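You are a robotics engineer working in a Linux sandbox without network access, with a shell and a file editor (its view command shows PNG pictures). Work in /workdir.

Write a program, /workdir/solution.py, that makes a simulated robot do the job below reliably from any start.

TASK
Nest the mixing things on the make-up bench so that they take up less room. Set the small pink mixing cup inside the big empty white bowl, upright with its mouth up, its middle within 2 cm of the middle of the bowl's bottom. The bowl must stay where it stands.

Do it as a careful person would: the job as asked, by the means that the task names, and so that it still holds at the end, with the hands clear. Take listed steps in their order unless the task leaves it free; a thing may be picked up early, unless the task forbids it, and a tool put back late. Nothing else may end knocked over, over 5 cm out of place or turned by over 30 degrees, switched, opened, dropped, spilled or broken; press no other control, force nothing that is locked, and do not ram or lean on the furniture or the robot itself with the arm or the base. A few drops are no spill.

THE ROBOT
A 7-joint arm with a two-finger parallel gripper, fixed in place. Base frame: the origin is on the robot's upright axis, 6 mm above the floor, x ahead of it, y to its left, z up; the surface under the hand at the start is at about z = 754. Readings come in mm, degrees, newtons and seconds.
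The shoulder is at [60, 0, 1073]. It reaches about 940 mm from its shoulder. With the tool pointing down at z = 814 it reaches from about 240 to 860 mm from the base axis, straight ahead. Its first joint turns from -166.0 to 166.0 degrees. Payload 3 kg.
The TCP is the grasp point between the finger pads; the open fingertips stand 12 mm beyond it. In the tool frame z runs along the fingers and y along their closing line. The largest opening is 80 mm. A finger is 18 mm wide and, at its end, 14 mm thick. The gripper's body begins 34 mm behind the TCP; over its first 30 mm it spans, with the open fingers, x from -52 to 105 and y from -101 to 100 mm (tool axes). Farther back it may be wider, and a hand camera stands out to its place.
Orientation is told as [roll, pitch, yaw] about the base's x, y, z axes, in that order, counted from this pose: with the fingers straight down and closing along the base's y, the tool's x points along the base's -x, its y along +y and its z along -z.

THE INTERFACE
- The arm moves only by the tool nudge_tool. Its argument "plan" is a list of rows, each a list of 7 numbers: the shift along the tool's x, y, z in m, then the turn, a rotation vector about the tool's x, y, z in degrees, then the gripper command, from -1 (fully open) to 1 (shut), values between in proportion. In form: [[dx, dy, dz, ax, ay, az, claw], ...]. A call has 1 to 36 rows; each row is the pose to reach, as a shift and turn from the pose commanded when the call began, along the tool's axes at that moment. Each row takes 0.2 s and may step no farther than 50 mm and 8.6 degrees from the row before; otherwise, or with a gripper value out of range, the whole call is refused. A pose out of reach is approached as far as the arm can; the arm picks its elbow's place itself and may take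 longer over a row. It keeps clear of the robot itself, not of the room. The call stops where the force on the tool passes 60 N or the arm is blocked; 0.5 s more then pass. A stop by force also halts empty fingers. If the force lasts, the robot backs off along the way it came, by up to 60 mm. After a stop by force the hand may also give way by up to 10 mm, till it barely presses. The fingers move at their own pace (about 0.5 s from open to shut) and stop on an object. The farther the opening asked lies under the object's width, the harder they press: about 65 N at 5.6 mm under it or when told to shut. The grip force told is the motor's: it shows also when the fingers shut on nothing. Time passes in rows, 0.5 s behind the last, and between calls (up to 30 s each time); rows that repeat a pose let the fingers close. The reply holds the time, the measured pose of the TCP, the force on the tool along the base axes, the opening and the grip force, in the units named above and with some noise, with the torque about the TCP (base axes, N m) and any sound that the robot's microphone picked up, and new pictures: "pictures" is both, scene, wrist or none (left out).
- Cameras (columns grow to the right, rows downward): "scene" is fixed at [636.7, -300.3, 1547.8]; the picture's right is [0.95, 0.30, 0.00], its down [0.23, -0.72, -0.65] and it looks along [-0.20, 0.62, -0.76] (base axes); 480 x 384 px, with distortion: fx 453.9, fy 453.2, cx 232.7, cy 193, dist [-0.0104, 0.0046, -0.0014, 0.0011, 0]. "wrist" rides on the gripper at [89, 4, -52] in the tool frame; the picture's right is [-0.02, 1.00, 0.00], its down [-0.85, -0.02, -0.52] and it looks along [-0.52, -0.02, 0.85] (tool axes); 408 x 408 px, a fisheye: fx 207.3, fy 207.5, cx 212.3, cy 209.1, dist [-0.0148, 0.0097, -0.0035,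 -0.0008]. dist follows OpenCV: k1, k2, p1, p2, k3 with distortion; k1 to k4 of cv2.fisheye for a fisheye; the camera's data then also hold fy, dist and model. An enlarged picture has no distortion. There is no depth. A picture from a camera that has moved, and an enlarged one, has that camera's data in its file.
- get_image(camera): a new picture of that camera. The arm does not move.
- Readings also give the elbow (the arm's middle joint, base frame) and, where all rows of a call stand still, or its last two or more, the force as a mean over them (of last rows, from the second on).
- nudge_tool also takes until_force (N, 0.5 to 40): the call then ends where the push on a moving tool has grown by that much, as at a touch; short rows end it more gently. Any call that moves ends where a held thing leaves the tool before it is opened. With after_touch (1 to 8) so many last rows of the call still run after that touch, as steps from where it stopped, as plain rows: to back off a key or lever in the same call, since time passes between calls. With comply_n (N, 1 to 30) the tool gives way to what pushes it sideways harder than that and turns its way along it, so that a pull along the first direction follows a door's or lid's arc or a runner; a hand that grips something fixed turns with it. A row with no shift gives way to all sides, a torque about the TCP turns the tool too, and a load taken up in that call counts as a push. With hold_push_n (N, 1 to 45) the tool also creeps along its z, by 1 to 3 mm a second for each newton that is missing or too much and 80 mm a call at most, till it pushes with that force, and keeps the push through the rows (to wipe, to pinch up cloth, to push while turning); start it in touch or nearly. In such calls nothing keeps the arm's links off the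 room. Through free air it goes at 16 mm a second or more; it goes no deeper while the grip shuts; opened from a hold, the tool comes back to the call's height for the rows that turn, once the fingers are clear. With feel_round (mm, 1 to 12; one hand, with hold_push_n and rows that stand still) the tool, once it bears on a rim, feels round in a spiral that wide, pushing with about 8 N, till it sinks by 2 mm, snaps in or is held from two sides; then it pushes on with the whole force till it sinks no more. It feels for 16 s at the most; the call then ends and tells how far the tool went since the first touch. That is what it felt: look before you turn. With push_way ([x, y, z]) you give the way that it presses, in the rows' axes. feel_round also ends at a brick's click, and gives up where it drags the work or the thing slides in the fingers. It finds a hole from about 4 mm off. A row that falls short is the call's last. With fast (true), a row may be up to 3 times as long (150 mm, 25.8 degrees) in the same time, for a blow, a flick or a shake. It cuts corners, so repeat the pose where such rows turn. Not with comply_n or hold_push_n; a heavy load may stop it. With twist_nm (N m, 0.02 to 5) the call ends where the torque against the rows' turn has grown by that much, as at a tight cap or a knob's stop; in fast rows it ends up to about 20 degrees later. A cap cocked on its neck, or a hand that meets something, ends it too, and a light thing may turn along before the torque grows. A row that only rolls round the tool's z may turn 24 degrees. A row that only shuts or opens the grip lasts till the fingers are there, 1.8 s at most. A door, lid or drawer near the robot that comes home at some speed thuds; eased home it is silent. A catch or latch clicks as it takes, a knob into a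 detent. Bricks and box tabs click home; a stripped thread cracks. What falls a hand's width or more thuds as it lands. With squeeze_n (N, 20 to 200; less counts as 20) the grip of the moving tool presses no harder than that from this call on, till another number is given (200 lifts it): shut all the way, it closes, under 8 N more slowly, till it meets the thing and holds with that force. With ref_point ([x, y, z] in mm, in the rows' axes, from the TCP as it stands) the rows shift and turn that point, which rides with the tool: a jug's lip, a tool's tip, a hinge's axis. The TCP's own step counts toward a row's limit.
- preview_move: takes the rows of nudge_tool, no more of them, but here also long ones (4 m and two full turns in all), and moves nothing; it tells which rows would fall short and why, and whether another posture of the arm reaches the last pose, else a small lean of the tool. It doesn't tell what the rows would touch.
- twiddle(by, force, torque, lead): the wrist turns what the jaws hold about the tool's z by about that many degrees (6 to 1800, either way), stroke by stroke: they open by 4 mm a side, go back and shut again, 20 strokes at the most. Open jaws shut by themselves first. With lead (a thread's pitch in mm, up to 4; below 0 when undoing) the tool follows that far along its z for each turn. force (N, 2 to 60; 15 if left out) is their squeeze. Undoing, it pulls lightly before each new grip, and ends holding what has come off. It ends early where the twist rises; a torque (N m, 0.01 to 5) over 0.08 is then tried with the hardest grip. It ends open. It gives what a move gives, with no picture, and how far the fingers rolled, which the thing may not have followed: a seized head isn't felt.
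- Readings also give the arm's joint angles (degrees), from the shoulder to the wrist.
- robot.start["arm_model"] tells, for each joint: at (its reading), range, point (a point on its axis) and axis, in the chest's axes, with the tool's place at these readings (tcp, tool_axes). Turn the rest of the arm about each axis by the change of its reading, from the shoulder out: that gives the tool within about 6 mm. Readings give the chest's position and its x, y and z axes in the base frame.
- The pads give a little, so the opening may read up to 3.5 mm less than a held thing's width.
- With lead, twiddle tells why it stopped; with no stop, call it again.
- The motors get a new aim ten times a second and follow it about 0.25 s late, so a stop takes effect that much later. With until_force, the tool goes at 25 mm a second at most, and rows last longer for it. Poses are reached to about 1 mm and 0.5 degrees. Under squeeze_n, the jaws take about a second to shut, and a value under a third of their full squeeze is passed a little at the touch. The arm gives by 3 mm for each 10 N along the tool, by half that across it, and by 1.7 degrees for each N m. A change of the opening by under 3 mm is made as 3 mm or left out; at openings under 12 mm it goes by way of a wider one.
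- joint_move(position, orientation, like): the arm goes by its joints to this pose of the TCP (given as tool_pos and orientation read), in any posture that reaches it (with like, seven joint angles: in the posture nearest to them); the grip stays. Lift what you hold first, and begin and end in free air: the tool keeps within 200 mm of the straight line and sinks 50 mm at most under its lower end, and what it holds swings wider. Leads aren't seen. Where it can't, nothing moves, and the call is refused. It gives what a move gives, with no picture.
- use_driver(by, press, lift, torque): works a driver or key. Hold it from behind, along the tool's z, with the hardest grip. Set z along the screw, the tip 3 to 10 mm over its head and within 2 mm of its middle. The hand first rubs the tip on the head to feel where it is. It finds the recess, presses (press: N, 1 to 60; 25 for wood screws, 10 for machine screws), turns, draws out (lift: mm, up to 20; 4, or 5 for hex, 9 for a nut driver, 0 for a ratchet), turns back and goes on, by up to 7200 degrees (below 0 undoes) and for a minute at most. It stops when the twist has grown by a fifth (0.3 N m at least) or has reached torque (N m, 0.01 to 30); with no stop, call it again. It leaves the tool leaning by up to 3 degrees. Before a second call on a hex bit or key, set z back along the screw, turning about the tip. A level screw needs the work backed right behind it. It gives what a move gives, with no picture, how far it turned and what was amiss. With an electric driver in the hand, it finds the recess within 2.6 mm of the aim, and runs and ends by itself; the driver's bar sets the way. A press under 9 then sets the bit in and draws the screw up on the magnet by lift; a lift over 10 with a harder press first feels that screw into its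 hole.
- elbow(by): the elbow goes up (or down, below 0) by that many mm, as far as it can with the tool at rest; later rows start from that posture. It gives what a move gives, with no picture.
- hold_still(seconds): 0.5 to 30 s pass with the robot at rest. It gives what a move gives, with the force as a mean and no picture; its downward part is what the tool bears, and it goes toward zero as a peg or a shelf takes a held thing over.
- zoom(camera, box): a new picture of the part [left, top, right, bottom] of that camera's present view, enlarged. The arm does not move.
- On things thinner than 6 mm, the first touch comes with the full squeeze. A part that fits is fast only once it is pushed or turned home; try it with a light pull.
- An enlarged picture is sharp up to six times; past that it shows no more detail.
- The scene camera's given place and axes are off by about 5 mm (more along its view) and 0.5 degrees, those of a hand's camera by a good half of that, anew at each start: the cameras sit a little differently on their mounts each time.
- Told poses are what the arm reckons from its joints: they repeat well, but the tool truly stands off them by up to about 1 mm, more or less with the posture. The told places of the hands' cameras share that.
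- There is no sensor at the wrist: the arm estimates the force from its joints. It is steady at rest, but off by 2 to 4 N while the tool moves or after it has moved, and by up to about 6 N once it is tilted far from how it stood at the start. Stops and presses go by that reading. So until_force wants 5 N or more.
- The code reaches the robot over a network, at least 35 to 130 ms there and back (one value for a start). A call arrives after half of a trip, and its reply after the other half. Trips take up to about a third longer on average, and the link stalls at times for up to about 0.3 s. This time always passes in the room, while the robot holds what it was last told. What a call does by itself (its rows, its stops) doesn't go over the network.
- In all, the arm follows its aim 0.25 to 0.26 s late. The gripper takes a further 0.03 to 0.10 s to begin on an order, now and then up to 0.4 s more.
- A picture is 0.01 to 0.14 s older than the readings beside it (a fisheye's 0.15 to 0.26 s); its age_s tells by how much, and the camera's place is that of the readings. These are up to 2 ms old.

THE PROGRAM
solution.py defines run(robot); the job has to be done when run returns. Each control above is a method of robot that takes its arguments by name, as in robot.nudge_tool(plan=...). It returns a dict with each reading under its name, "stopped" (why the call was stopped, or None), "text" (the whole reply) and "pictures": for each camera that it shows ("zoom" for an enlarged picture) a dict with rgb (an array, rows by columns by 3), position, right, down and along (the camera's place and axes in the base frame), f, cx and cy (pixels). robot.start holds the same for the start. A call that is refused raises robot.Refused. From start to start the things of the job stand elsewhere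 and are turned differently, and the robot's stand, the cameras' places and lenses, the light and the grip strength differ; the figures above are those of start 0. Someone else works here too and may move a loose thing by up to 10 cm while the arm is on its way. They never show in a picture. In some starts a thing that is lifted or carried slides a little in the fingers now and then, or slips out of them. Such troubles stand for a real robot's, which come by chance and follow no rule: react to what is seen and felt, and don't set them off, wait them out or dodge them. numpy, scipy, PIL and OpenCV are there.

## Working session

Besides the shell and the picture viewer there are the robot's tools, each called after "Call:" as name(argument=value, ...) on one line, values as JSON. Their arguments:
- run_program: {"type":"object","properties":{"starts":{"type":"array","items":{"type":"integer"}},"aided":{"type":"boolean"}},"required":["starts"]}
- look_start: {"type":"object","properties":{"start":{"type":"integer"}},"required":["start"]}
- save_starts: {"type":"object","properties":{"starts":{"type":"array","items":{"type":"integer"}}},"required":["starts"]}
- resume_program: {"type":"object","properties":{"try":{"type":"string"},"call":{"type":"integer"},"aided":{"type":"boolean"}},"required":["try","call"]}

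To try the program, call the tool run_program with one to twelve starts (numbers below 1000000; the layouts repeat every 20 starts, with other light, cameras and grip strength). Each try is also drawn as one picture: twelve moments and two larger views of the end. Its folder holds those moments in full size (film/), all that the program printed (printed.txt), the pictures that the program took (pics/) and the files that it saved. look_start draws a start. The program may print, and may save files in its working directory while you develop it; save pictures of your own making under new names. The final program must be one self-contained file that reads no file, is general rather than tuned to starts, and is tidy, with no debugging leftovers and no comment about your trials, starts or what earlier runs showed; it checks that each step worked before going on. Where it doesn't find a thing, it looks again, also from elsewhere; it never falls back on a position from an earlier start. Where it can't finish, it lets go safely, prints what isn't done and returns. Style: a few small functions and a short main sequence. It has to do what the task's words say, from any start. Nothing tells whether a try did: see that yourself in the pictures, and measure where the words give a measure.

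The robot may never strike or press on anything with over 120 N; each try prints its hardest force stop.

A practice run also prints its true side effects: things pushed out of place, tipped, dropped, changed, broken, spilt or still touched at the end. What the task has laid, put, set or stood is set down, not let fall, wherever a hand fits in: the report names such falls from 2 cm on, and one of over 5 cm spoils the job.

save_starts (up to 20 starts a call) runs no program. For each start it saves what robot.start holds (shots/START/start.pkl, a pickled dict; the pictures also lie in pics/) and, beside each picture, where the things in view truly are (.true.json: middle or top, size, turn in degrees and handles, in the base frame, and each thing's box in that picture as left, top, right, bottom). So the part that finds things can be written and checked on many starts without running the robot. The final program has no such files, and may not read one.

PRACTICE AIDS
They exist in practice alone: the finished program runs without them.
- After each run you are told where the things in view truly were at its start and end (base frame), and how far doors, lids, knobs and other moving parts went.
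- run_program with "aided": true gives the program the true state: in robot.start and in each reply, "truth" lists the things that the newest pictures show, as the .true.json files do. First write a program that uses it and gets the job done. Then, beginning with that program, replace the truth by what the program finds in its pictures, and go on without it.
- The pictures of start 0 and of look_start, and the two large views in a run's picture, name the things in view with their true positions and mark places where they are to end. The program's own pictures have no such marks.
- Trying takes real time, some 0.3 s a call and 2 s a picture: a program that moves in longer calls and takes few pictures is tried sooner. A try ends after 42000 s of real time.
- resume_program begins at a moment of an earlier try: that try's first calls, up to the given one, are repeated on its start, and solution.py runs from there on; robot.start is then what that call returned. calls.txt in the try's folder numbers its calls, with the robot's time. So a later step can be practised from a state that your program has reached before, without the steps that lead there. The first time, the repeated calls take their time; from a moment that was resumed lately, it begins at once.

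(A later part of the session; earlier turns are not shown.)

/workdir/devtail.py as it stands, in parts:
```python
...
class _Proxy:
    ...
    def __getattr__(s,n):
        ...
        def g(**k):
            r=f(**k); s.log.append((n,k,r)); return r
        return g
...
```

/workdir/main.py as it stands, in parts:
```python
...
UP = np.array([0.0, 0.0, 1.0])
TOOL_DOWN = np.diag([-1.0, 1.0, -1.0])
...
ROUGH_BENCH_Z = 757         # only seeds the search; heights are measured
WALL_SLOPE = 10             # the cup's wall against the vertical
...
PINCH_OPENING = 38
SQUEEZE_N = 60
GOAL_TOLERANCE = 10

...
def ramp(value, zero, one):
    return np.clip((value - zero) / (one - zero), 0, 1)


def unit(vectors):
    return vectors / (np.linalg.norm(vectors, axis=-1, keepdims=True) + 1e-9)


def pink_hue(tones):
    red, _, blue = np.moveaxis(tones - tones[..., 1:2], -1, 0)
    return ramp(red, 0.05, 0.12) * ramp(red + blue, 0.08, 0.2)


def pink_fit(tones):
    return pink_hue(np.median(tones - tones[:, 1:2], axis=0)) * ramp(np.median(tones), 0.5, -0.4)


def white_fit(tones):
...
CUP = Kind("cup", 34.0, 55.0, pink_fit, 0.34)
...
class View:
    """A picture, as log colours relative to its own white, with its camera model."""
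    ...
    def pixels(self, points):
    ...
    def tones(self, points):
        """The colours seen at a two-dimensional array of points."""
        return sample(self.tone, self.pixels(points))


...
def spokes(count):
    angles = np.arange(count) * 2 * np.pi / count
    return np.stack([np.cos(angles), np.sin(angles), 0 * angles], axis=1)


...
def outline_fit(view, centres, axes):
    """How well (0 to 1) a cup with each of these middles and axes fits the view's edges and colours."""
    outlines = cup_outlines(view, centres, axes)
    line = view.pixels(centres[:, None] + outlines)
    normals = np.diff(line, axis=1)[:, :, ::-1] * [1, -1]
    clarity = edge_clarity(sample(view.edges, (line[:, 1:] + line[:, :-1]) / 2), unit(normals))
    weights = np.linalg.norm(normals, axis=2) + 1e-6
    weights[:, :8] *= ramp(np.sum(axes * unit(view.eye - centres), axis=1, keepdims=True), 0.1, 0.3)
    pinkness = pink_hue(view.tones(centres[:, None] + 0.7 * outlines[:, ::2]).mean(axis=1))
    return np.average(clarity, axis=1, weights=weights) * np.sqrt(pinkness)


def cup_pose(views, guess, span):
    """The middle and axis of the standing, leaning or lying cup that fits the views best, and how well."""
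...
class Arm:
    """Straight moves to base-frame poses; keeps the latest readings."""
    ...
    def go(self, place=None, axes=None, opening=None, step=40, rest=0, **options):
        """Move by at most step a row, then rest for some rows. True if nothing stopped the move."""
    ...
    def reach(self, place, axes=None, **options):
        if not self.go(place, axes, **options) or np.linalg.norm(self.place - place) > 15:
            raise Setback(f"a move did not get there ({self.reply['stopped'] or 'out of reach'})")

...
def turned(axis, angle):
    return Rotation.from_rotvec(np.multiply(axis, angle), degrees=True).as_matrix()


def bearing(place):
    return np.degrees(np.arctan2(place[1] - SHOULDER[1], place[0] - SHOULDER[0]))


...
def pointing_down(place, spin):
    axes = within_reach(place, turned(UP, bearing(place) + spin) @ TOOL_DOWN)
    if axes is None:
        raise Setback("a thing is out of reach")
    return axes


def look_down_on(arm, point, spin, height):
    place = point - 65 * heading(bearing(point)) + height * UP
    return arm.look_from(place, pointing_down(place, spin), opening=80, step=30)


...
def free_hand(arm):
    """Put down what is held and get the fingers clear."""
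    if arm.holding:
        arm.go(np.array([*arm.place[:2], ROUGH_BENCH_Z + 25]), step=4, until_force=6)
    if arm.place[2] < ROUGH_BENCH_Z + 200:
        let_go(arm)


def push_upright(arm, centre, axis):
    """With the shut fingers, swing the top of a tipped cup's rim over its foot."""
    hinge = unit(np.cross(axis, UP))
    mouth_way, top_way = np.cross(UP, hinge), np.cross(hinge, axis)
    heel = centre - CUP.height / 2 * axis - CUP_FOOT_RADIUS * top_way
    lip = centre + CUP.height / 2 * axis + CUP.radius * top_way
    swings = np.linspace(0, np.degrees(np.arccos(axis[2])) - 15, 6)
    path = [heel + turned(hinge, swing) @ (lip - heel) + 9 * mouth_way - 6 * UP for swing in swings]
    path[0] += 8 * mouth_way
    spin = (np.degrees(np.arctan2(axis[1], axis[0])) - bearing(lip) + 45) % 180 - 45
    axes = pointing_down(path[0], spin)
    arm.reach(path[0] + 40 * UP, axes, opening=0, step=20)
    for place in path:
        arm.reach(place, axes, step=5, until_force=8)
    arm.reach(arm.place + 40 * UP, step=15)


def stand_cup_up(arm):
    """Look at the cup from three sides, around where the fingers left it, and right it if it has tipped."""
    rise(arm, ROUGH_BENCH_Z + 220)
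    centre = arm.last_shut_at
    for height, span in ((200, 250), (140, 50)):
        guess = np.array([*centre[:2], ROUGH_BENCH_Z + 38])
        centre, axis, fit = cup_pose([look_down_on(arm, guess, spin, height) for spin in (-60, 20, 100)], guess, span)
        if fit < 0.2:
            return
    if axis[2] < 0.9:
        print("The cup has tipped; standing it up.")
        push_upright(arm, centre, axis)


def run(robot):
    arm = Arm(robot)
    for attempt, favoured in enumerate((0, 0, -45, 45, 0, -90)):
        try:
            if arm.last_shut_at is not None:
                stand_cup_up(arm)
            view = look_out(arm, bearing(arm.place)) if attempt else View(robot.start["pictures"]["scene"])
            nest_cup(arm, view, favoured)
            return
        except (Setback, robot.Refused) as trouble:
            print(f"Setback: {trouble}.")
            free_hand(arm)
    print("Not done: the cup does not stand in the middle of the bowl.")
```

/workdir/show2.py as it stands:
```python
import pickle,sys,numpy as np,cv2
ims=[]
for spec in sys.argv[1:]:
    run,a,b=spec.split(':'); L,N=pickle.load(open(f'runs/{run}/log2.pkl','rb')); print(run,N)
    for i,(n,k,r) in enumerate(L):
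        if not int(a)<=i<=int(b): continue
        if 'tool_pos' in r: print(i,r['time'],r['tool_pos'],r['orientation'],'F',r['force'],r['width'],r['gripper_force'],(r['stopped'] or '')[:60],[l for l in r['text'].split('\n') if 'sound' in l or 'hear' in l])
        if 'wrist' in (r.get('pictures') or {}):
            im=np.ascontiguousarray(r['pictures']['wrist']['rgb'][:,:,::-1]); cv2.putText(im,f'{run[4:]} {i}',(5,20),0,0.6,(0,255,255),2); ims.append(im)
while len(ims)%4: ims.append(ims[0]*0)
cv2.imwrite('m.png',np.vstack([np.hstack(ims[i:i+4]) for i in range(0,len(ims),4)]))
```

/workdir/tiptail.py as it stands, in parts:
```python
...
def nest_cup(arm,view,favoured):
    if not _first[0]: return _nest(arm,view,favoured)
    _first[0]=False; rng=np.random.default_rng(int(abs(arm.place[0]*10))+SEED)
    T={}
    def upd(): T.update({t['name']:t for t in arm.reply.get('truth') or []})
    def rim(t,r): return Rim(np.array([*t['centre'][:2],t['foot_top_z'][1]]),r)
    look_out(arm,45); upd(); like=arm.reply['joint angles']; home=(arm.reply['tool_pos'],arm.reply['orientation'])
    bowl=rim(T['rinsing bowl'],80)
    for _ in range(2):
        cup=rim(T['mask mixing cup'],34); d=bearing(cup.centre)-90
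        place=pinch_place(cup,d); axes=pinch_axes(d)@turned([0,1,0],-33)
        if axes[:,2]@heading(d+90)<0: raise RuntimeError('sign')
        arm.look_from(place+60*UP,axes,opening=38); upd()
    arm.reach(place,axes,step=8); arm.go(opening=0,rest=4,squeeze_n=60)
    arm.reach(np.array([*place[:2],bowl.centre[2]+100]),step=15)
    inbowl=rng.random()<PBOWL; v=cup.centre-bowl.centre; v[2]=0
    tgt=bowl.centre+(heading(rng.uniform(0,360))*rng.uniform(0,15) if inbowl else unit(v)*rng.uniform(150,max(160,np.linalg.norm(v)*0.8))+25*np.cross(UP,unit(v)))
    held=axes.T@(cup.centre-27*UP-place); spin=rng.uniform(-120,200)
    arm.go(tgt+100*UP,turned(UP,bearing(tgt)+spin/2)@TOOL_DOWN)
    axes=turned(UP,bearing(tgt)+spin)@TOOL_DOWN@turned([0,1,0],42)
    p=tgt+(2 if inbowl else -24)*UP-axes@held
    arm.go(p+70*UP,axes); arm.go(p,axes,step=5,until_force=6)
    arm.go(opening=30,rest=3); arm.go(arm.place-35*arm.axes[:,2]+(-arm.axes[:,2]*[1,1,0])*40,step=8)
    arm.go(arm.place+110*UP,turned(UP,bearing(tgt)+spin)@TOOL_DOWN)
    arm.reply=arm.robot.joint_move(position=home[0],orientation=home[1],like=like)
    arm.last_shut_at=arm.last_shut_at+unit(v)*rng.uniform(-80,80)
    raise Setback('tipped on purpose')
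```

```bash
cd /workdir && for s in 30 56; do python3 rep.py 013_start$s -v | sed -n '21,31p;50,60p' | cut -c1-150; done; python3 show2.py 013_start30:19:19 013_start30:48:48 013_start56:19:19 013_start56:48:48 >/dev/null
```

```text
19 nudge_tool 50.4 [322.5, 372.4, 934.9] [-0.2, 0.3, 155.1] 79.6  ([358.0, 426.0, 792.0], 81)
20 nudge_tool 52.8 [333.6, 456.0, 863.5] [0.4, 0.1, 132.5] 0.0  False
21 nudge_tool 54.9 [334.2, 455.0, 824.1] [-0.1, 0.1, 132.6] 0.0  False
22 nudge_tool 56.6 [351.4, 436.3, 832.2] [-0.2, -0.2, 132.9] 0.0  False
23 nudge_tool 58.0 [362.1, 422.7, 837.3] [-0.2, -0.2, 133.0] 0.0  False
24 nudge_tool 59.3 [375.0, 408.4, 836.8] [0.4, 0.2, 132.5] 0.0  False
25 nudge_tool 60.7 [387.8, 394.2, 834.0] [-0.2, -0.3, 132.5] 0.0  False
26 nudge_tool 62.0 [398.0, 381.1, 825.2] [-0.2, 0.3, 132.6] 0.0  False
27 nudge_tool 63.3 [398.0, 381.4, 864.6] [-0.2, 0.3, 132.5] 0.0  False
28 nudge_tool 64.6 [398.0, 381.6, 977.4] [-0.2, 0.3, 132.5] 0.0  False
29 nudge_tool 68.2 [378.6, 359.6, 1043.2] [-0.1, 0.0, 48.5] 79.9  ([418.0, 357.0, 792.0], 81)
52 nudge_tool 127.7 [424.2, 354.3, 833.8] [0.2, -0.1, 133.8] 0.0  False
53 nudge_tool 129.0 [435.8, 340.4, 835.8] [-0.3, 0.0, 134.3] 0.0  False
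54 nudge_tool 130.3 [447.0, 327.8, 830.1] [-0.1, 0.5, 133.7] 0.0  False
55 nudge_tool 131.7 [458.5, 315.6, 822.9] [0.2, -0.1, 133.8] 0.0  False
56 nudge_tool 132.8 [458.6, 315.3, 862.9] [0.2, -0.1, 133.8] 0.0  False
57 nudge_tool 134.2 [458.9, 315.1, 976.6] [0.2, 0.0, 133.8] 0.0  False
58 nudge_tool 137.9 [436.4, 297.9, 1043.3] [0.1, 0.0, 38.8] 79.9  ([625.0, -781.0, 33.0], 81)
59 nudge_tool 140.6 [210.5, 455.9, 1043.5] [0.0, -0.1, 71.6] 79.9  ([625.0, -781.0, 33.0], 81)
60 nudge_tool 142.8 [169.2, 317.3, 997.4] [0.3, 0.1, 71.0] 79.9  ([625.0, -781.0, 33.0], 81)
61 nudge_tool 146.3 [168.7, 321.6, 998.6] [0.1, 0.1, 161.1] 79.9  ([625.0, -781.0, 33.0], 81)
62 nudge_tool 147.9 [166.3, 322.9, 928.1] [-0.2, 0.4, 162.1] 79.9  ([625.0, -781.0, 33.0], 81)
19 nudge_tool 52.4 [342.1, 368.6, 934.6] [0.1, -0.2, 152.6] 79.9  ([380.0, 421.0, 798.0], 81)
20 nudge_tool 54.7 [356.8, 453.6, 873.5] [-0.1, 0.1, 126.8] 0.0  False
21 nudge_tool 57.1 [357.0, 452.7, 832.9] [-0.2, -0.1, 127.4] 0.0  False
22 nudge_tool 58.8 [371.3, 432.7, 840.4] [-0.2, -0.1, 127.4] 0.0  False
23 nudge_tool 60.2 [381.8, 417.9, 846.3] [0.1, 0.2, 126.9] 0.0  False
24 nudge_tool 61.5 [392.0, 403.2, 845.4] [0.2, -0.2, 127.3] 0.0  False
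25 nudge_tool 62.9 [403.6, 388.8, 841.2] [0.2, -0.2, 127.3] 0.0  False
26 nudge_tool 64.2 [412.7, 374.0, 832.8] [-0.1, 0.1, 126.8] 0.0  False
27 nudge_tool 65.4 [412.5, 374.2, 873.2] [-0.2, 0.2, 126.8] 0.0  False
28 nudge_tool 66.7 [411.9, 373.9, 977.2] [-0.2, 0.2, 126.9] 0.0  False
29 nudge_tool 70.1 [389.8, 350.0, 1042.4] [-0.2, -0.2, 46.7] 79.9  ([435.0, 351.0, 798.0], 81)
52 nudge_tool 130.1 [437.8, 348.8, 845.6] [0.0, 0.2, 130.7] 0.0  False
53 nudge_tool 131.4 [449.0, 334.2, 844.8] [-0.1, -0.5, 130.8] 0.0  False
54 nudge_tool 132.8 [460.0, 320.9, 840.9] [0.1, 0.2, 130.8] 0.0  False
55 nudge_tool 134.1 [471.5, 307.3, 833.3] [0.0, 0.2, 130.8] 0.0  False
56 nudge_tool 135.3 [471.7, 307.1, 872.6] [0.0, 0.2, 130.8] 0.0  False
57 nudge_tool 136.6 [471.1, 306.4, 976.9] [-0.3, -0.1, 131.3] 0.0  False
58 nudge_tool 140.4 [445.3, 288.2, 1043.8] [0.1, 0.1, 36.5] 80.1  ([816.0, 181.0, 38.0], 81)
59 nudge_tool 143.2 [201.6, 458.0, 1042.2] [-0.1, 0.3, 72.7] 80.1  ([816.0, 181.0, 38.0], 81)
60 nudge_tool 144.8 [189.0, 387.2, 997.8] [0.1, -0.1, 71.8] 80.1  ([816.0, 181.0, 38.0], 81)
61 nudge_tool 148.4 [190.7, 393.2, 998.1] [0.1, 0.3, 161.3] 80.1  ([816.0, 181.0, 38.0], 81)
62 nudge_tool 150.0 [185.8, 388.5, 928.6] [-0.1, -0.3, 162.3] 80.1  ([816.0, 181.0, 38.0], 81)
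```

View /workdir/m.png

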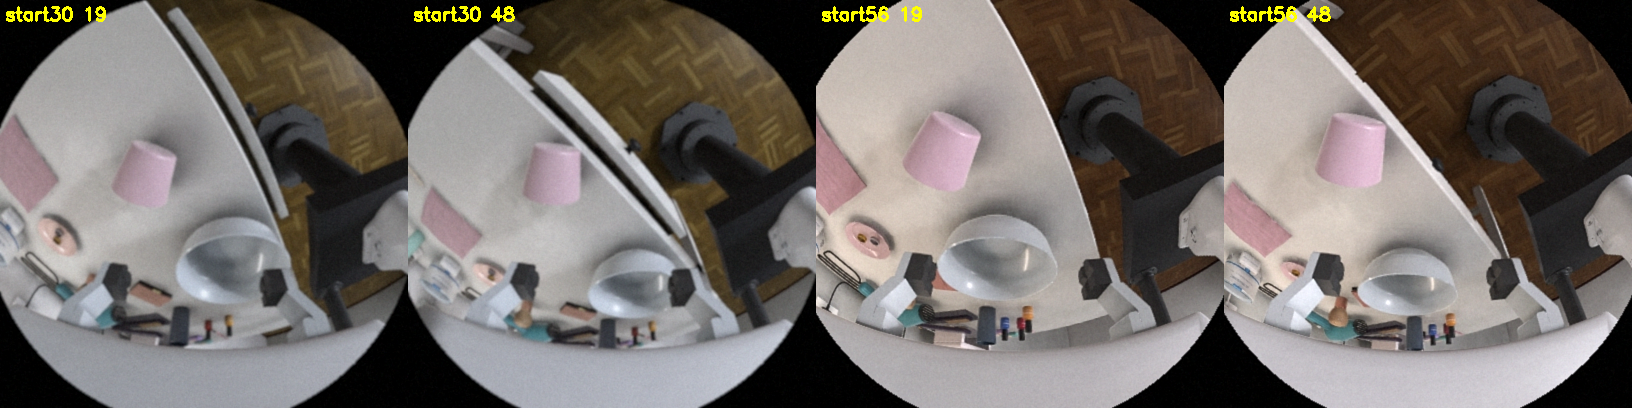

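```bash
cd /workdir && cat > exptail.py <<'E'

def run(robot):
    arm=Arm(robot); tr=lambda:[(x['centre'],x['tilt']) for x in arm.reply.get('truth') or [] if x['name'] in('mask mixing cup','rinsing bowl')]
    c=[x for x in robot.start['truth'] if x['name']=='mask mixing cup'][0]['centre']
    guess=np.array([*c[:2],ROUGH_BENCH_Z+38.])
    centre,axis,fit=cup_pose([look_down_on(arm,guess,s,140) for s in (100,20,-60)],guess,40)
    look_down_on(arm,guess,45,140)
    hinge=unit(np.cross(axis,UP)); mouth_way,top_way=np.cross(UP,hinge),np.cross(hinge,axis)
    lip=centre+CUP.height/2*axis+CUP.radius*top_way
    spin=(np.degrees(np.arctan2(axis[1],axis[0]))+90-bearing(lip)+45)%180-45
    axes=turned(hinge,-20)@pointing_down(lip,spin); z=axes[:,2]; y=np.cross(hinge,z)
    print('y.mouth',y@mouth_way,'z.mouth',z@mouth_way)
    place=lip+10*z-17*y
    arm.reach(place-40*z+10*UP,axes,opening=46); arm.reach(place-30*z,axes); ims=[]
    def st(n):
        print(n,arm.reply['tool_pos'],arm.reply['force'],arm.reply['width'],arm.reply['gripper_force'],(arm.reply['stopped'] or '')[:50],tr()); ims.append(arm.reply['pictures']['wrist']['rgb'][:,:,::-1])
    arm.go(place,axes,step=5,until_force=8,pictures='wrist'); st('down')
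    arm.go(opening=0,rest=4,squeeze_n=20,pictures='wrist'); st('shut')
    arm.go(place+8*UP,axes,step=2,pictures='wrist'); st('up8')
    arm.go(place+16*UP,axes,step=2,pictures='wrist'); st('up16')
    arm.go(place+50*UP,axes,step=5,pictures='wrist'); st('up50')
    cv2.imwrite('exp.png',np.hstack(ims))
E
cat main.py exptail.py > solution.py
```

```text
(no output)
```

Call:
resume_program(try="013_start56", call=19, aided=true)

```text
start 56: the program ran to its end; ended at 79 s after 11 calls; force stops 0; side effects: none; picture: runs/014_start56/film.png
truly, at the start (base frame, mm): mask mixing cup middle [520.0, 365.0, 795.0], turned -57.0 degrees; rinse bowl top [215.0, 443.0, 772.0], turned -132.0 degrees
truly, at the end (base frame, mm): mask mixing cup middle [367.0, 446.0, 795.0], turned 69.0 degrees; rinse bowl top [209.0, 447.0, 772.0], turned -129.0 degrees; rinsing bowl middle [209.0, 447.0, 802.0], turned -129.0 degrees; face cloth middle [458.0, 657.0, 768.0], its own corners [[383.0, 580.0, 768.0], [531.0, 583.0, 768.0], [531.0, 730.0, 768.0], [383.0, 727.0, 769.0]], 100% lying open; silver ring middle [292.0, 668.0, 775.0], turned -122.0 degrees; ring dish middle [300.0, 681.0, 775.0], turned -122.0 degrees; gold ring middle [309.0, 695.0, 775.0], turned -122.0 degrees; mask spatula middle [599.0, 603.0, 770.0], turned -43.0 degrees; palette lid middle [146.0, 605.0, 780.0], turned to -0.0 degrees (shut 0.0, open 115.0); eyeshadow palette middle [146.0, 606.0, 772.0], turned -26.0 degrees; kabuki brush middle [162.0, 696.0, 807.0], turned -56.0 degrees; electric face brush middle [531.0, 786.0, 834.0], turned 5.0 degrees; jewellery cleaning bath middle [400.0, 856.0, 811.0], turned 3.0 degrees
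truly, parts that move: middle bench drawer slides from 0 (shut) to 280 (open) mm: 0 at the start, 0 to 0 on the way, 0 at the end; right bench drawer slides from 0 (shut) to 280 (open) mm: -0 at the start, -0 to -0 on the way, -0 at the end; face brush head turns from 0 (shut) to 360 (open) degrees: 0 at the start, 0 to 0 on the way, 0 at the end; face brush button slides from 0 (shut) to 2 (open) mm: -0 at the start, -0 to -0 on the way, -0 at the end; palette lid turns from 0 (shut) to 115 (open) degrees: -0 at the start, -0 to -0 on the way, -0 at the end; mask pump slides from 0 (shut) to 11 (open) mm: -0 at the start, -0 to -0 on the way, -0 at the end; jewellery bath button slides from 0 (shut) to 2 (open) mm: -0 at the start, -0 to -0 on the way, -0 at the end; jewellery bath lid turns from 0 (shut) to 100 (open) degrees: -0 at the start, -0 to -0 on the way, -0 at the end
y.mouth 0.9396926189949176 z.mouth -0.34202014264383485
down [378.5, 422.1, 834.7] [1.3, -0.2, 2.5] 45.9 0.0  [([380.0, 421.0, 798.0], 81), ([209.0, 447.0, 802.0], 0)]
shut [378.4, 422.5, 835.2] [0.9, -0.5, 2.4] 0.0 39.6  [([367.0, 446.0, 795.0], 0), ([209.0, 447.0, 802.0], 0)]
up8 [378.5, 422.4, 843.3] [0.6, -1.2, 0.8] 0.0 39.9  [([367.0, 446.0, 795.0], 0), ([209.0, 447.0, 802.0], 0)]
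up16 [378.4, 422.1, 851.8] [1.1, -1.6, 1.4] 0.0 40.0  [([367.0, 446.0, 795.0], 0), ([209.0, 447.0, 802.0], 0)]
up50 [377.7, 422.9, 885.2] [2.0, -2.5, 1.6] 0.0 39.9  [([367.0, 446.0, 795.0], 0), ([209.0, 447.0, 802.0], 0)]
```

Call:
resume_program(try="011_start33", call=20, aided=true)

```text
start 33: the program ran to its end; ended at 72 s after 11 calls; force stops 0; side effects: mask cup is still touched; picture: runs/015_start33/film.png
truly, at the start (base frame, mm): mask mixing cup middle [636.0, 586.0, 793.0], turned -172.0 degrees; rinse bowl top [371.0, 461.0, 771.0], turned -139.0 degrees; rinsing bowl middle [371.0, 461.0, 801.0], turned -139.0 degrees
truly, at the end (base frame, mm): mask mixing cup middle [330.0, 443.0, 859.0], turned 145.0 degrees; rinse bowl top [354.0, 453.0, 771.0], turned -139.0 degrees; rinsing bowl middle [354.0, 453.0, 801.0], turned -139.0 degrees; silver ring middle [296.0, 640.0, 773.0], turned -107.0 degrees; middle bench drawer middle [305.0, 456.0, 659.0], slid to 51.5 (shut 0.0, open 280.0); ring dish middle [301.0, 655.0, 774.0], turned -107.0 degrees; gold ring middle [306.0, 670.0, 773.0], turned -107.0 degrees; face cloth middle [457.0, 671.0, 767.0], its own corners [[384.0, 591.0, 767.0], [531.0, 599.0, 767.0], [527.0, 746.0, 767.0], [380.0, 738.0, 767.0]], 100% lying open; kabuki brush middle [182.0, 674.0, 805.0], turned -127.0 degrees; palette lid middle [84.0, 594.0, 779.0], turned to -0.0 degrees (shut 0.0, open 115.0); eyeshadow palette middle [84.0, 594.0, 770.0], turned 51.0 degrees; jewellery bath button middle [394.0, 804.0, 804.0], slid to -0.0 (shut 0.0, open 2.0); mask spatula middle [627.0, 664.0, 769.0], turned 29.0 degrees; tool pot middle [-25.0, 572.0, 816.0], turned 49.0 degrees; face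 brush head middle [516.0, 838.0, 880.0], turned to 0.0 degrees (shut 0.0, open 360.0); jewellery bath lid middle [392.0, 876.0, 855.0], turned to -0.0 degrees (shut 0.0, open 100.0)
truly, parts that move: middle bench drawer slides from 0 (shut) to 280 (open) mm: 51.5 at the start, 51.5 to 51.5 on the way, 51.5 at the end; palette lid turns from 0 (shut) to 115 (open) degrees: -0 at the start, -0 to -0 on the way, -0 at the end; mask pump slides from 0 (shut) to 11 (open) mm: -0 at the start, -0 to -0 on the way, -0 at the end; face brush head turns from 0 (shut) to 360 (open) degrees: 0 at the start, 0 to 0 on the way, 0 at the end; glass cleaner trigger turns from 0 (shut) to 22 (open) degrees: -0 at the start, -0 to -0 on the way, -0 at the end; soap pump slides from 0 (shut) to 11 (open) mm: -0 at the start, -0 to -0 on the way, -0 at the end; jewellery bath button slides from 0 (shut) to 2 (open) mm: -0 at the start, -0 to -0 on the way, -0 at the end; jewellery bath lid turns from 0 (shut) to 100 (open) degrees: -0 at the start, -0 to -0 on the way, -0 at the end
y.mouth 0.9396926190071981 z.mouth -0.3420201426485101
down [349.2, 453.4, 831.2] [-0.7, 1.3, -0.4] 46.2 0.1  [([351.0, 451.0, 802.0], 81), ([366.0, 457.0, 801.0], 0)]
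shut [349.3, 453.0, 830.9] [-1.3, 1.6, 0.7] 4.0 20.8  [([330.0, 443.0, 808.0], 31), ([354.0, 453.0, 801.0], 0)]
up8 [349.0, 453.1, 840.2] [0.4, 1.5, -0.7] 4.0 19.6  [([330.0, 443.0, 817.0], 30), ([354.0, 453.0, 801.0], 0)]
up16 [348.8, 452.3, 846.9] [-0.3, 1.8, -1.7] 4.0 19.2  [([330.0, 442.0, 824.0], 30), ([354.0, 453.0, 801.0], 0)]
up50 [349.0, 452.8, 882.4] [-1.0, 0.8, -1.4] 4.0 18.9  [([330.0, 443.0, 859.0], 30), ([354.0, 453.0, 801.0], 0)]
```

```bash
cd /workdir && python3 - <<'E'
s=open('main.py').read()
a=s.index('def push_upright'); b=s.index('def stand_cup_up')
s=s[:a]+'''def swing_upright(arm, centre, axis):
    """Close the fingers in steps on a tipped cup's upper wall, so that it swings up on the spot."""
    hinge = unit(np.cross(axis, UP))
    lip = CUP.height / 2 * axis + CUP.radius * np.cross(hinge, axis)
    spin = (np.degrees(np.arctan2(hinge[1], hinge[0])) - bearing(centre) + 45) % 180 - 45
    axes = turned(hinge, -RIGHTING_LEAN) @ turned(UP, bearing(centre) + spin) @ TOOL_DOWN
    tilt = np.degrees(np.arccos(axis[2]))

    def place(swing, opening):
        raised = turned(hinge, swing) @ lip
        return centre + raised + (raised - lip) * UP + 10 * axes[:, 2] - 0.4 * opening * np.cross(hinge, axes[:, 2])

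    arm.reach(place(0, 46) - 35 * axes[:, 2], axes, opening=46, step=20)
    for opening in (46, 30, 22, 14, 0):
        skew = np.degrees(np.arctan(opening / 30))
        swing = max(0, tilt - WALL_SLOPE - RIGHTING_LEAN - skew)
        arm.reach(place(swing, opening), axes, opening=opening, step=5, until_force=10, squeeze_n=20)
    arm.go(rest=3)
    if arm.holding:
        arm.reach(place(tilt, 0) + 15 * UP, turned(hinge, RIGHTING_LEAN + WALL_SLOPE) @ axes)
    free_hand(arm)


'''+s[b:]
s=s.replace("push_upright(arm, centre, axis)","swing_upright(arm, centre, axis)")
s=s.replace("SQUEEZE_N = 60\n","RIGHTING_LEAN = 20          # of the fingers, towards a tipped cup's mouth\nSQUEEZE_N = 60\n")
open('main.py','w').write(s)
s=open('devtail.py').read()
s=s.replace("            r=f(**k);","            if k.get('squeeze_n')==20: k['pictures']='wrist'\n            r=f(**k);")
open('devtail.py','w').write(s)
E
cat > restail.py <<'E'

_A=Arm
class Arm(_A):
    def __init__(s,robot):
        _A.__init__(s,robot)
        s.last_shut_at=np.array([x for x in robot.start['truth'] if x['name']=='mask mixing cup'][0]['centre'])+[30,-20,0]
E
cat main.py restail.py devtail.py > solution.py; sed -i 's/(0, 0, -45, 45, 0, -90)/(0, 0)/' solution.py; tail -n 9 runs/011_start3[012]/calls.txt | cut -c1-40 | paste -sd' '
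```

```text
==> runs/011_start30/calls.txt <== 65 131.6 s nudge_tool 66 135.8 s nudge_tool 67 137.5 s nudge_tool 68 141.1 s nudge_tool 69 142.6 s nudge_tool 70 146.2 s nudge_tool 71 149.8 s nudge_tool 72 151.3 s nudge_tool 73 154.5 s nudge_tool  ==> runs/011_start31/calls.txt <== 41 78.1 s nudge_tool 42 81.7 s nudge_tool 43 83.8 s nudge_tool 44 87.4 s nudge_tool 45 89.0 s nudge_tool 46 92.6 s nudge_tool 47 96.2 s nudge_tool 48 97.7 s nudge_tool 49 102.1 s nudge_tool  ==> runs/011_start32/calls.txt <== 33 60.4 s nudge_tool 34 64.1 s nudge_tool 35 65.9 s nudge_tool 36 69.5 s nudge_tool 37 71.1 s nudge_tool 38 74.7 s nudge_tool 39 78.4 s nudge_tool 40 80.0 s nudge_tool 41 83.7 s nudge_tool
```

Call:
resume_program(try="013_start56", call=19, aided=true)

```text
start 56: the program ran to its end; ended at 170 s after 47 calls; force stops 0; side effects: none; picture: runs/016_start56/film.png
truly, at the start (base frame, mm): mask mixing cup middle [520.0, 365.0, 795.0], turned -57.0 degrees; rinse bowl top [215.0, 443.0, 772.0], turned -132.0 degrees
truly, at the end (base frame, mm): mask mixing cup middle [206.0, 443.0, 800.0], turned 145.0 degrees; rinse bowl top [206.0, 446.0, 772.0], turned -128.0 degrees
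truly, parts that move: palette lid turns from 0 (shut) to 115 (open) degrees: -0 at the start, -0 to -0 on the way, -0 at the end; jewellery bath button slides from 0 (shut) to 2 (open) mm: -0 at the start, -0 to -0 on the way, -0 at the end; middle bench drawer slides from 0 (shut) to 280 (open) mm: 0 at the start, 0 to 0 on the way, 0 at the end; face brush head turns from 0 (shut) to 360 (open) degrees: 0 at the start, 0 to 0 on the way, 0 at the end; jewellery bath lid turns from 0 (shut) to 100 (open) degrees: -0 at the start, -0 to -0 on the way, -0 at the end; face brush button slides from 0 (shut) to 2 (open) mm: -0 at the start, -0 to -0 on the way, -0 at the end
@4 fit 0.59 tilt 80 true 81 err [-1  1  2]
@7 fit 0.57 tilt 80 true 81 err [-1  1  3]
The cup has tipped; standing it up.
Setback: a move did not get there (stopped in row 1: the force on the tool changed by as much as was asked; the commanded pose now lies on the row's line, as far along as the tool got).
@20 fit 0.51 tilt 1 true 0 err [ 0 -1  5]
@23 fit 0.49 tilt 1 true 0 err [ 0 -1  5]
Done: the cup stands in the bowl, 4 mm from its middle.
```

Call:
resume_program(try="011_start33", call=20, aided=true)

```text
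start 33: the program crashed; ended at 95 s after 19 calls; force stops 0; side effects: none; picture: runs/017_start33/film.png
truly, at the start (base frame, mm): mask mixing cup middle [636.0, 586.0, 793.0], turned -172.0 degrees; rinse bowl top [371.0, 461.0, 771.0], turned -139.0 degrees; rinsing bowl middle [371.0, 461.0, 801.0], turned -139.0 degrees
truly, at the end (base frame, mm): mask mixing cup middle [358.0, 456.0, 798.0], turned 154.0 degrees; rinse bowl top [364.0, 457.0, 771.0], turned -139.0 degrees
truly, parts that move: middle bench drawer slides from 0 (shut) to 280 (open) mm: 51.5 at the start, 51.5 to 51.5 on the way, 51.5 at the end; palette lid turns from 0 (shut) to 115 (open) degrees: -0 at the start, -0 to -0 on the way, -0 at the end; jewellery bath button slides from 0 (shut) to 2 (open) mm: -0 at the start, -0 to -0 on the way, -0 at the end; face brush head turns from 0 (shut) to 360 (open) degrees: 0 at the start, 0 to 0 on the way, 0 at the end; jewellery bath lid turns from 0 (shut) to 100 (open) degrees: -0 at the start, -0 to -0 on the way, -0 at the end; face brush button slides from 0 (shut) to 2 (open) mm: -0 at the start, -0 to -0 on the way, -0 at the end; mask pump slides from 0 (shut) to 11 (open) mm: -0 at the start, -0 to -0 on the way, -0 at the end
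@3 fit 0.48 tilt 82 true 81 err [ -1   4 -10]
@6 fit 0.50 tilt 83 true 81 err [ 1  3 -5]
The cup has tipped; standing it up.
Traceback (most recent call last):
  File "solution.py", line 564, in run
    try: _run(p)
         ~~~~^^^
  File "solution.py", line 529, in run
    view = look_out(arm, bearing(arm.place)) if attempt else View(robot.start["pictures"]["scene"])
                                                                  ~~~~~~~~~~~~~~~~~~~~~~~^^^^^^^^^
KeyError: 'scene'
```

```bash
cd /workdir && for s in 016 017; do python3 rep.py $s -v | sed -n '8,22p' | cut -c1-150; done
```

```text
6 nudge_tool 76.0 [339.6, 370.2, 935.3] [0.2, -0.2, 72.7] 79.9  ([380.0, 421.0, 798.0], 81)
7 nudge_tool 79.4 [339.7, 370.7, 934.9] [0.2, -0.1, 152.7] 79.9  ([380.0, 421.0, 798.0], 81)
8 nudge_tool 83.9 [373.1, 431.5, 869.2] [-20.4, -0.3, 35.1] 45.9  False
9 nudge_tool 85.9 [378.6, 422.3, 836.4] [-20.0, 0.1, 34.8] 45.9  ([380.0, 421.0, 798.0], 81)
10 nudge_tool 86.7 [377.5, 424.7, 836.8] [-19.7, -0.2, 34.8] 36.9  ([381.0, 420.0, 798.0], 81)
11 nudge_tool 87.6 [379.6, 420.8, 841.1] [-19.9, 0.1, 34.9] 21.9  ([388.0, 409.0, 798.0], 81)
12 nudge_tool 88.6 [382.9, 417.4, 844.0] [-20.1, 0.0, 34.8] 14.5  ([391.0, 406.0, 799.0], 76)
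13 nudge_tool 89.4 [382.9, 418.5, 848.3] [-20.4, -0.1, 34.7] 5.4 stopped in row 1: the force on the tool changed by as much as was aske ([375.0, 435.0
14 nudge_tool 90.2 [382.1, 418.8, 845.9] [-20.0, 0.1, 34.8] 4.4 stopped in row 2: the force on the tool changed by as much as was aske False
15 nudge_tool 91.6 [382.1, 418.8, 845.9] [-20.0, 0.1, 34.8] 28.4  False
16 nudge_tool 92.7 [373.4, 429.3, 882.9] [-20.0, 0.1, 34.8] 28.4  False
17 nudge_tool 94.1 [373.4, 429.3, 977.2] [-19.9, 0.1, 34.8] 28.4  False
18 nudge_tool 96.4 [343.0, 367.8, 995.0] [-0.2, -0.1, -7.6] 79.6  ([383.0, 426.0, 795.0], 0)
19 nudge_tool 99.8 [342.9, 367.3, 995.0] [-0.2, 0.1, 72.4] 79.6  ([383.0, 426.0, 795.0], 0)
20 nudge_tool 103.2 [342.5, 367.2, 995.2] [0.0, -0.3, 152.7] 79.6  ([383.0, 426.0, 795.0], 0)
6 nudge_tool 71.3 [315.2, 400.1, 935.3] [0.3, -0.2, 157.5] 79.6  ([351.0, 451.0, 802.0], 81)
7 nudge_tool 74.0 [340.7, 447.0, 863.9] [-20.2, 0.0, 120.2] 46.2  False
8 nudge_tool 76.0 [349.9, 452.7, 831.7] [-20.1, 0.0, 119.8] 46.2  ([351.0, 451.0, 802.0], 81)
9 nudge_tool 77.3 [350.0, 452.4, 834.5] [-19.8, 0.2, 120.2] 31.2  ([350.0, 452.0, 801.0], 82)
10 nudge_tool 78.0 [352.3, 454.8, 837.5] [-20.0, -0.4, 119.8] 22.4  ([350.0, 453.0, 804.0], 72)
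11 nudge_tool 79.0 [357.5, 456.0, 839.3] [-20.2, 0.2, 120.3] 16.4  ([347.0, 450.0, 807.0], 55)
12 nudge_tool 81.0 [368.7, 464.2, 835.6] [-19.8, -0.1, 119.9] 4.4  ([352.0, 454.0, 806.0], 29)
13 nudge_tool 82.4 [368.7, 464.1, 835.6] [-19.7, -0.1, 119.9] 4.6  False
14 nudge_tool 84.2 [384.6, 472.0, 816.9] [9.9, -0.2, 120.2] 4.6  False
15 nudge_tool 85.3 [385.1, 472.3, 814.7] [9.9, -0.1, 120.2] 4.6 stopped in row 3: the force on the tool changed by as much as was aske False
16 nudge_tool 86.7 [385.1, 472.3, 814.7] [10.0, -0.1, 120.2] 27.6  False
17 nudge_tool 87.9 [391.1, 475.8, 854.1] [10.0, -0.1, 120.2] 27.6  False
   hand[ 1 28 21] t29 | END [-6. -1. -3.] 0
```

```bash
cd /workdir && python3 - <<'E'
import pickle,glob,numpy as np,collections
from main import *
np.set_printoptions(precision=2,suppress=True)
D=collections.defaultdict(list)
def add(r):
    if 'wrist' not in (r.get('pictures') or {}) or not r.get('truth'): return
    v=View(r['pictures']['wrist'])
    for t in r['truth']:
        if t['name'] in('mask mixing cup','palette lid','ring dish','face cloth','kabuki brush'):
            c=np.array(t['centre']); p=v.pixels(c)
            if np.linalg.norm(p-[205,170])>110 or p[1]>250: continue
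            x=v.tones((c+20*spokes(24))[None])[0].mean(axis=0); D[t['name']+(' tipped' if t.get('tilt',0)>30 else '')].append([x[0]-x[1],x[2]-x[1],x[0]-x[2]])
for f in sorted(glob.glob('runs/009*/log2.pkl')+glob.glob('runs/010*/log2.pkl')):
    for n,k,r in pickle.load(open(f,'rb'))[0][:10]: add(r)
for f in glob.glob('runs/*/drop.pkl'):
    for r in pickle.load(open(f,'rb'))[1]: add(r)
for k,v in D.items(): print(k,len(v),*np.percentile(v,[0,5,50,95,100],axis=0).T)
E
```

```text
mask mixing cup 92 [0.15 0.16 0.22 0.26 0.27] [0.01 0.02 0.07 0.13 0.15] [0.05 0.09 0.14 0.2  0.21]
palette lid 21 [0.13 0.18 0.26 0.31 0.32] [-0.13 -0.11 -0.08 -0.02 -0.02] [0.15 0.21 0.34 0.4  0.41]
ring dish 27 [0.11 0.12 0.14 0.18 0.19] [-0.12 -0.09 -0.04 -0.02 -0.02] [0.13 0.14 0.19 0.24 0.3 ]
face cloth 30 [0.16 0.16 0.2  0.23 0.24] [0.   0.01 0.04 0.08 0.08] [0.09 0.09 0.17 0.21 0.23]
kabuki brush 8 [0.13 0.13 0.15 0.18 0.18] [-0.21 -0.2  -0.17 -0.15 -0.15] [0.29 0.3  0.32 0.35 0.36]
mask mixing cup tipped 46 [0.11 0.12 0.16 0.2  0.22] [0.   0.01 0.07 0.11 0.12] [0.01 0.04 0.08 0.16 0.17]
```

```bash
cd /workdir && python3 - <<'E'
s=open('main.py').read()
s=s.replace('''def pink_hue(tones):
    red, _, blue = np.moveaxis(tones - tones[..., 1:2], -1, 0)
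    return ramp(red, 0.05, 0.12) * ramp(red + blue, 0.08, 0.2)


def pink_fit(tones):
    return pink_hue(np.median(tones - tones[:, 1:2], axis=0)) * ramp(np.median(tones), 0.5, -0.4)
''','''def pink_hue(tones):
    red, _, blue = np.moveaxis(tones - tones[..., 1:2], -1, 0)
    return ramp(red, 0.04, 0.1) * ramp(blue, -0.08, -0.01)


def pink_fit(tones):
    red, _, blue = np.median(tones - tones[:, 1:2], axis=0)
    return ramp(red, 0.05, 0.12) * ramp(red + blue, 0.08, 0.2) * ramp(np.median(tones), 0.5, -0.4)
''')
s=s.replace("weights=weights) * np.sqrt(pinkness)","weights=weights) * pinkness")
a=s.index('def swing_upright'); b=s.index('def stand_cup_up')
s=s[:a]+'''def swing_upright(arm, centre, axis):
    """Close the fingers in steps on a tipped cup's upper wall, so that it swings up about its middle."""
    hinge, tilt = unit(np.cross(axis, UP)), np.degrees(np.arccos(axis[2]))
    lip = CUP.height / 2 * axis + CUP.radius * np.cross(hinge, axis)
    spin = (np.degrees(np.arctan2(hinge[1], hinge[0])) - bearing(centre) + 45) % 180 - 45
    axes = turned(hinge, -RIGHTING_LEAN) @ turned(UP, bearing(centre) + spin) @ TOOL_DOWN

    def place(swing, opening):
        beyond_lip = 12 * axes[:, 2] - 0.4 * opening * np.cross(hinge, axes[:, 2])
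        return centre + turned(hinge, swing) @ lip + beyond_lip + 0.2 * swing * UP

    arm.reach(place(0, 48) - 35 * axes[:, 2], axes, opening=48, step=20)
    arm.reach(place(0, 48), axes, step=5, until_force=8)
    for opening in (32, 23, 14, 0):
        skew = np.degrees(np.arctan(opening / 32))
        swing = max(0, tilt - WALL_SLOPE - RIGHTING_LEAN - skew)
        arm.go(place(swing, opening), axes, opening=opening, step=5, rest=2, squeeze_n=20)
    if arm.holding:
        arm.reach(place(tilt, 0), turned(hinge, RIGHTING_LEAN + WALL_SLOPE) @ axes)
    free_hand(arm)


'''+s[b:]
s=s.replace("if fit < 0.2:","if fit < 0.22:")
open('main.py','w').write(s)
s=open('restail.py').read()
s+="        robot.start['pictures'].setdefault('scene',robot.start['pictures']['wrist'])\n"
open('restail.py','w').write(s)
E
python3 t7.py 01; sed -i 's/turned(\[0,1,0\],42)/turned([0,1,0],54 if inbowl else 42)/' tiptail.py && (sed 's/(0, 0, -45, 45, 0, -90)/(0, 0, -45)/' main.py; echo "SEED=1; PBOWL=0.5"; cat tiptail.py devtail.py) > solution.py
```

```text
runs/011_start30/drop.pkl [ 3.23 -2.57 -2.5 ] [ 0.85 -0.48  0.19] 0.43 | [-0.6  -2.63 -1.32] [ 0.9  -0.42  0.11] 0.37 2.0
runs/011_start31/drop.pkl [-114.05   84.75   -9.14] [-0.   -0.92  0.4 ] 0.24 | [ 1.   -1.45 -1.88] [-0.32  0.93  0.16] 0.29 2.2
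runs/011_start32/drop.pkl [-1.12 -1.71  1.06] [-0.97  0.2   0.16] 0.46 | [-1.48  0.24  2.42] [-0.96  0.22  0.19] 0.47 2.5
runs/011_start33/drop.pkl [ 2.92  4.07 -8.54] [-0.86 -0.5   0.06] 0.5 | [ 2.24  2.75 -3.15] [-0.87 -0.48  0.1 ] 0.48 2.5
runs/012_start1/drop.pkl [ 0.13 -0.87  3.38] [-0.03 -0.08  1.  ] 0.48 | [ 2.36  6.14 -4.87] [-0.04 -0.09  0.99] 0.42 2.6
runs/012_start56/drop.pkl [-0.46 -0.93  3.32] [-0.59  0.47  0.66] 0.69 | [-0.19  0.61  2.73] [-0.59  0.49  0.65] 0.58 2.4
runs/012_start6/drop.pkl [-3.02  0.15 -0.29] [-0.12 -0.74  0.66] 0.47 | [-2.26  0.08  0.46] [-0.14 -0.74  0.65] 0.43 1.7
runs/012_start7/drop.pkl [-0.93 -0.28 -0.05] [-0.35 -0.92  0.18] 0.54 | [-2.14 -1.59  1.37] [-0.36 -0.91  0.18] 0.59 1.4
runs/012_start9/drop.pkl [ 0.41 -1.84  2.17] [-0.18 -0.77  0.61] 0.44 | [-0.75 -2.62  0.98] [-0.18 -0.78  0.6 ] 0.45 2.3
```

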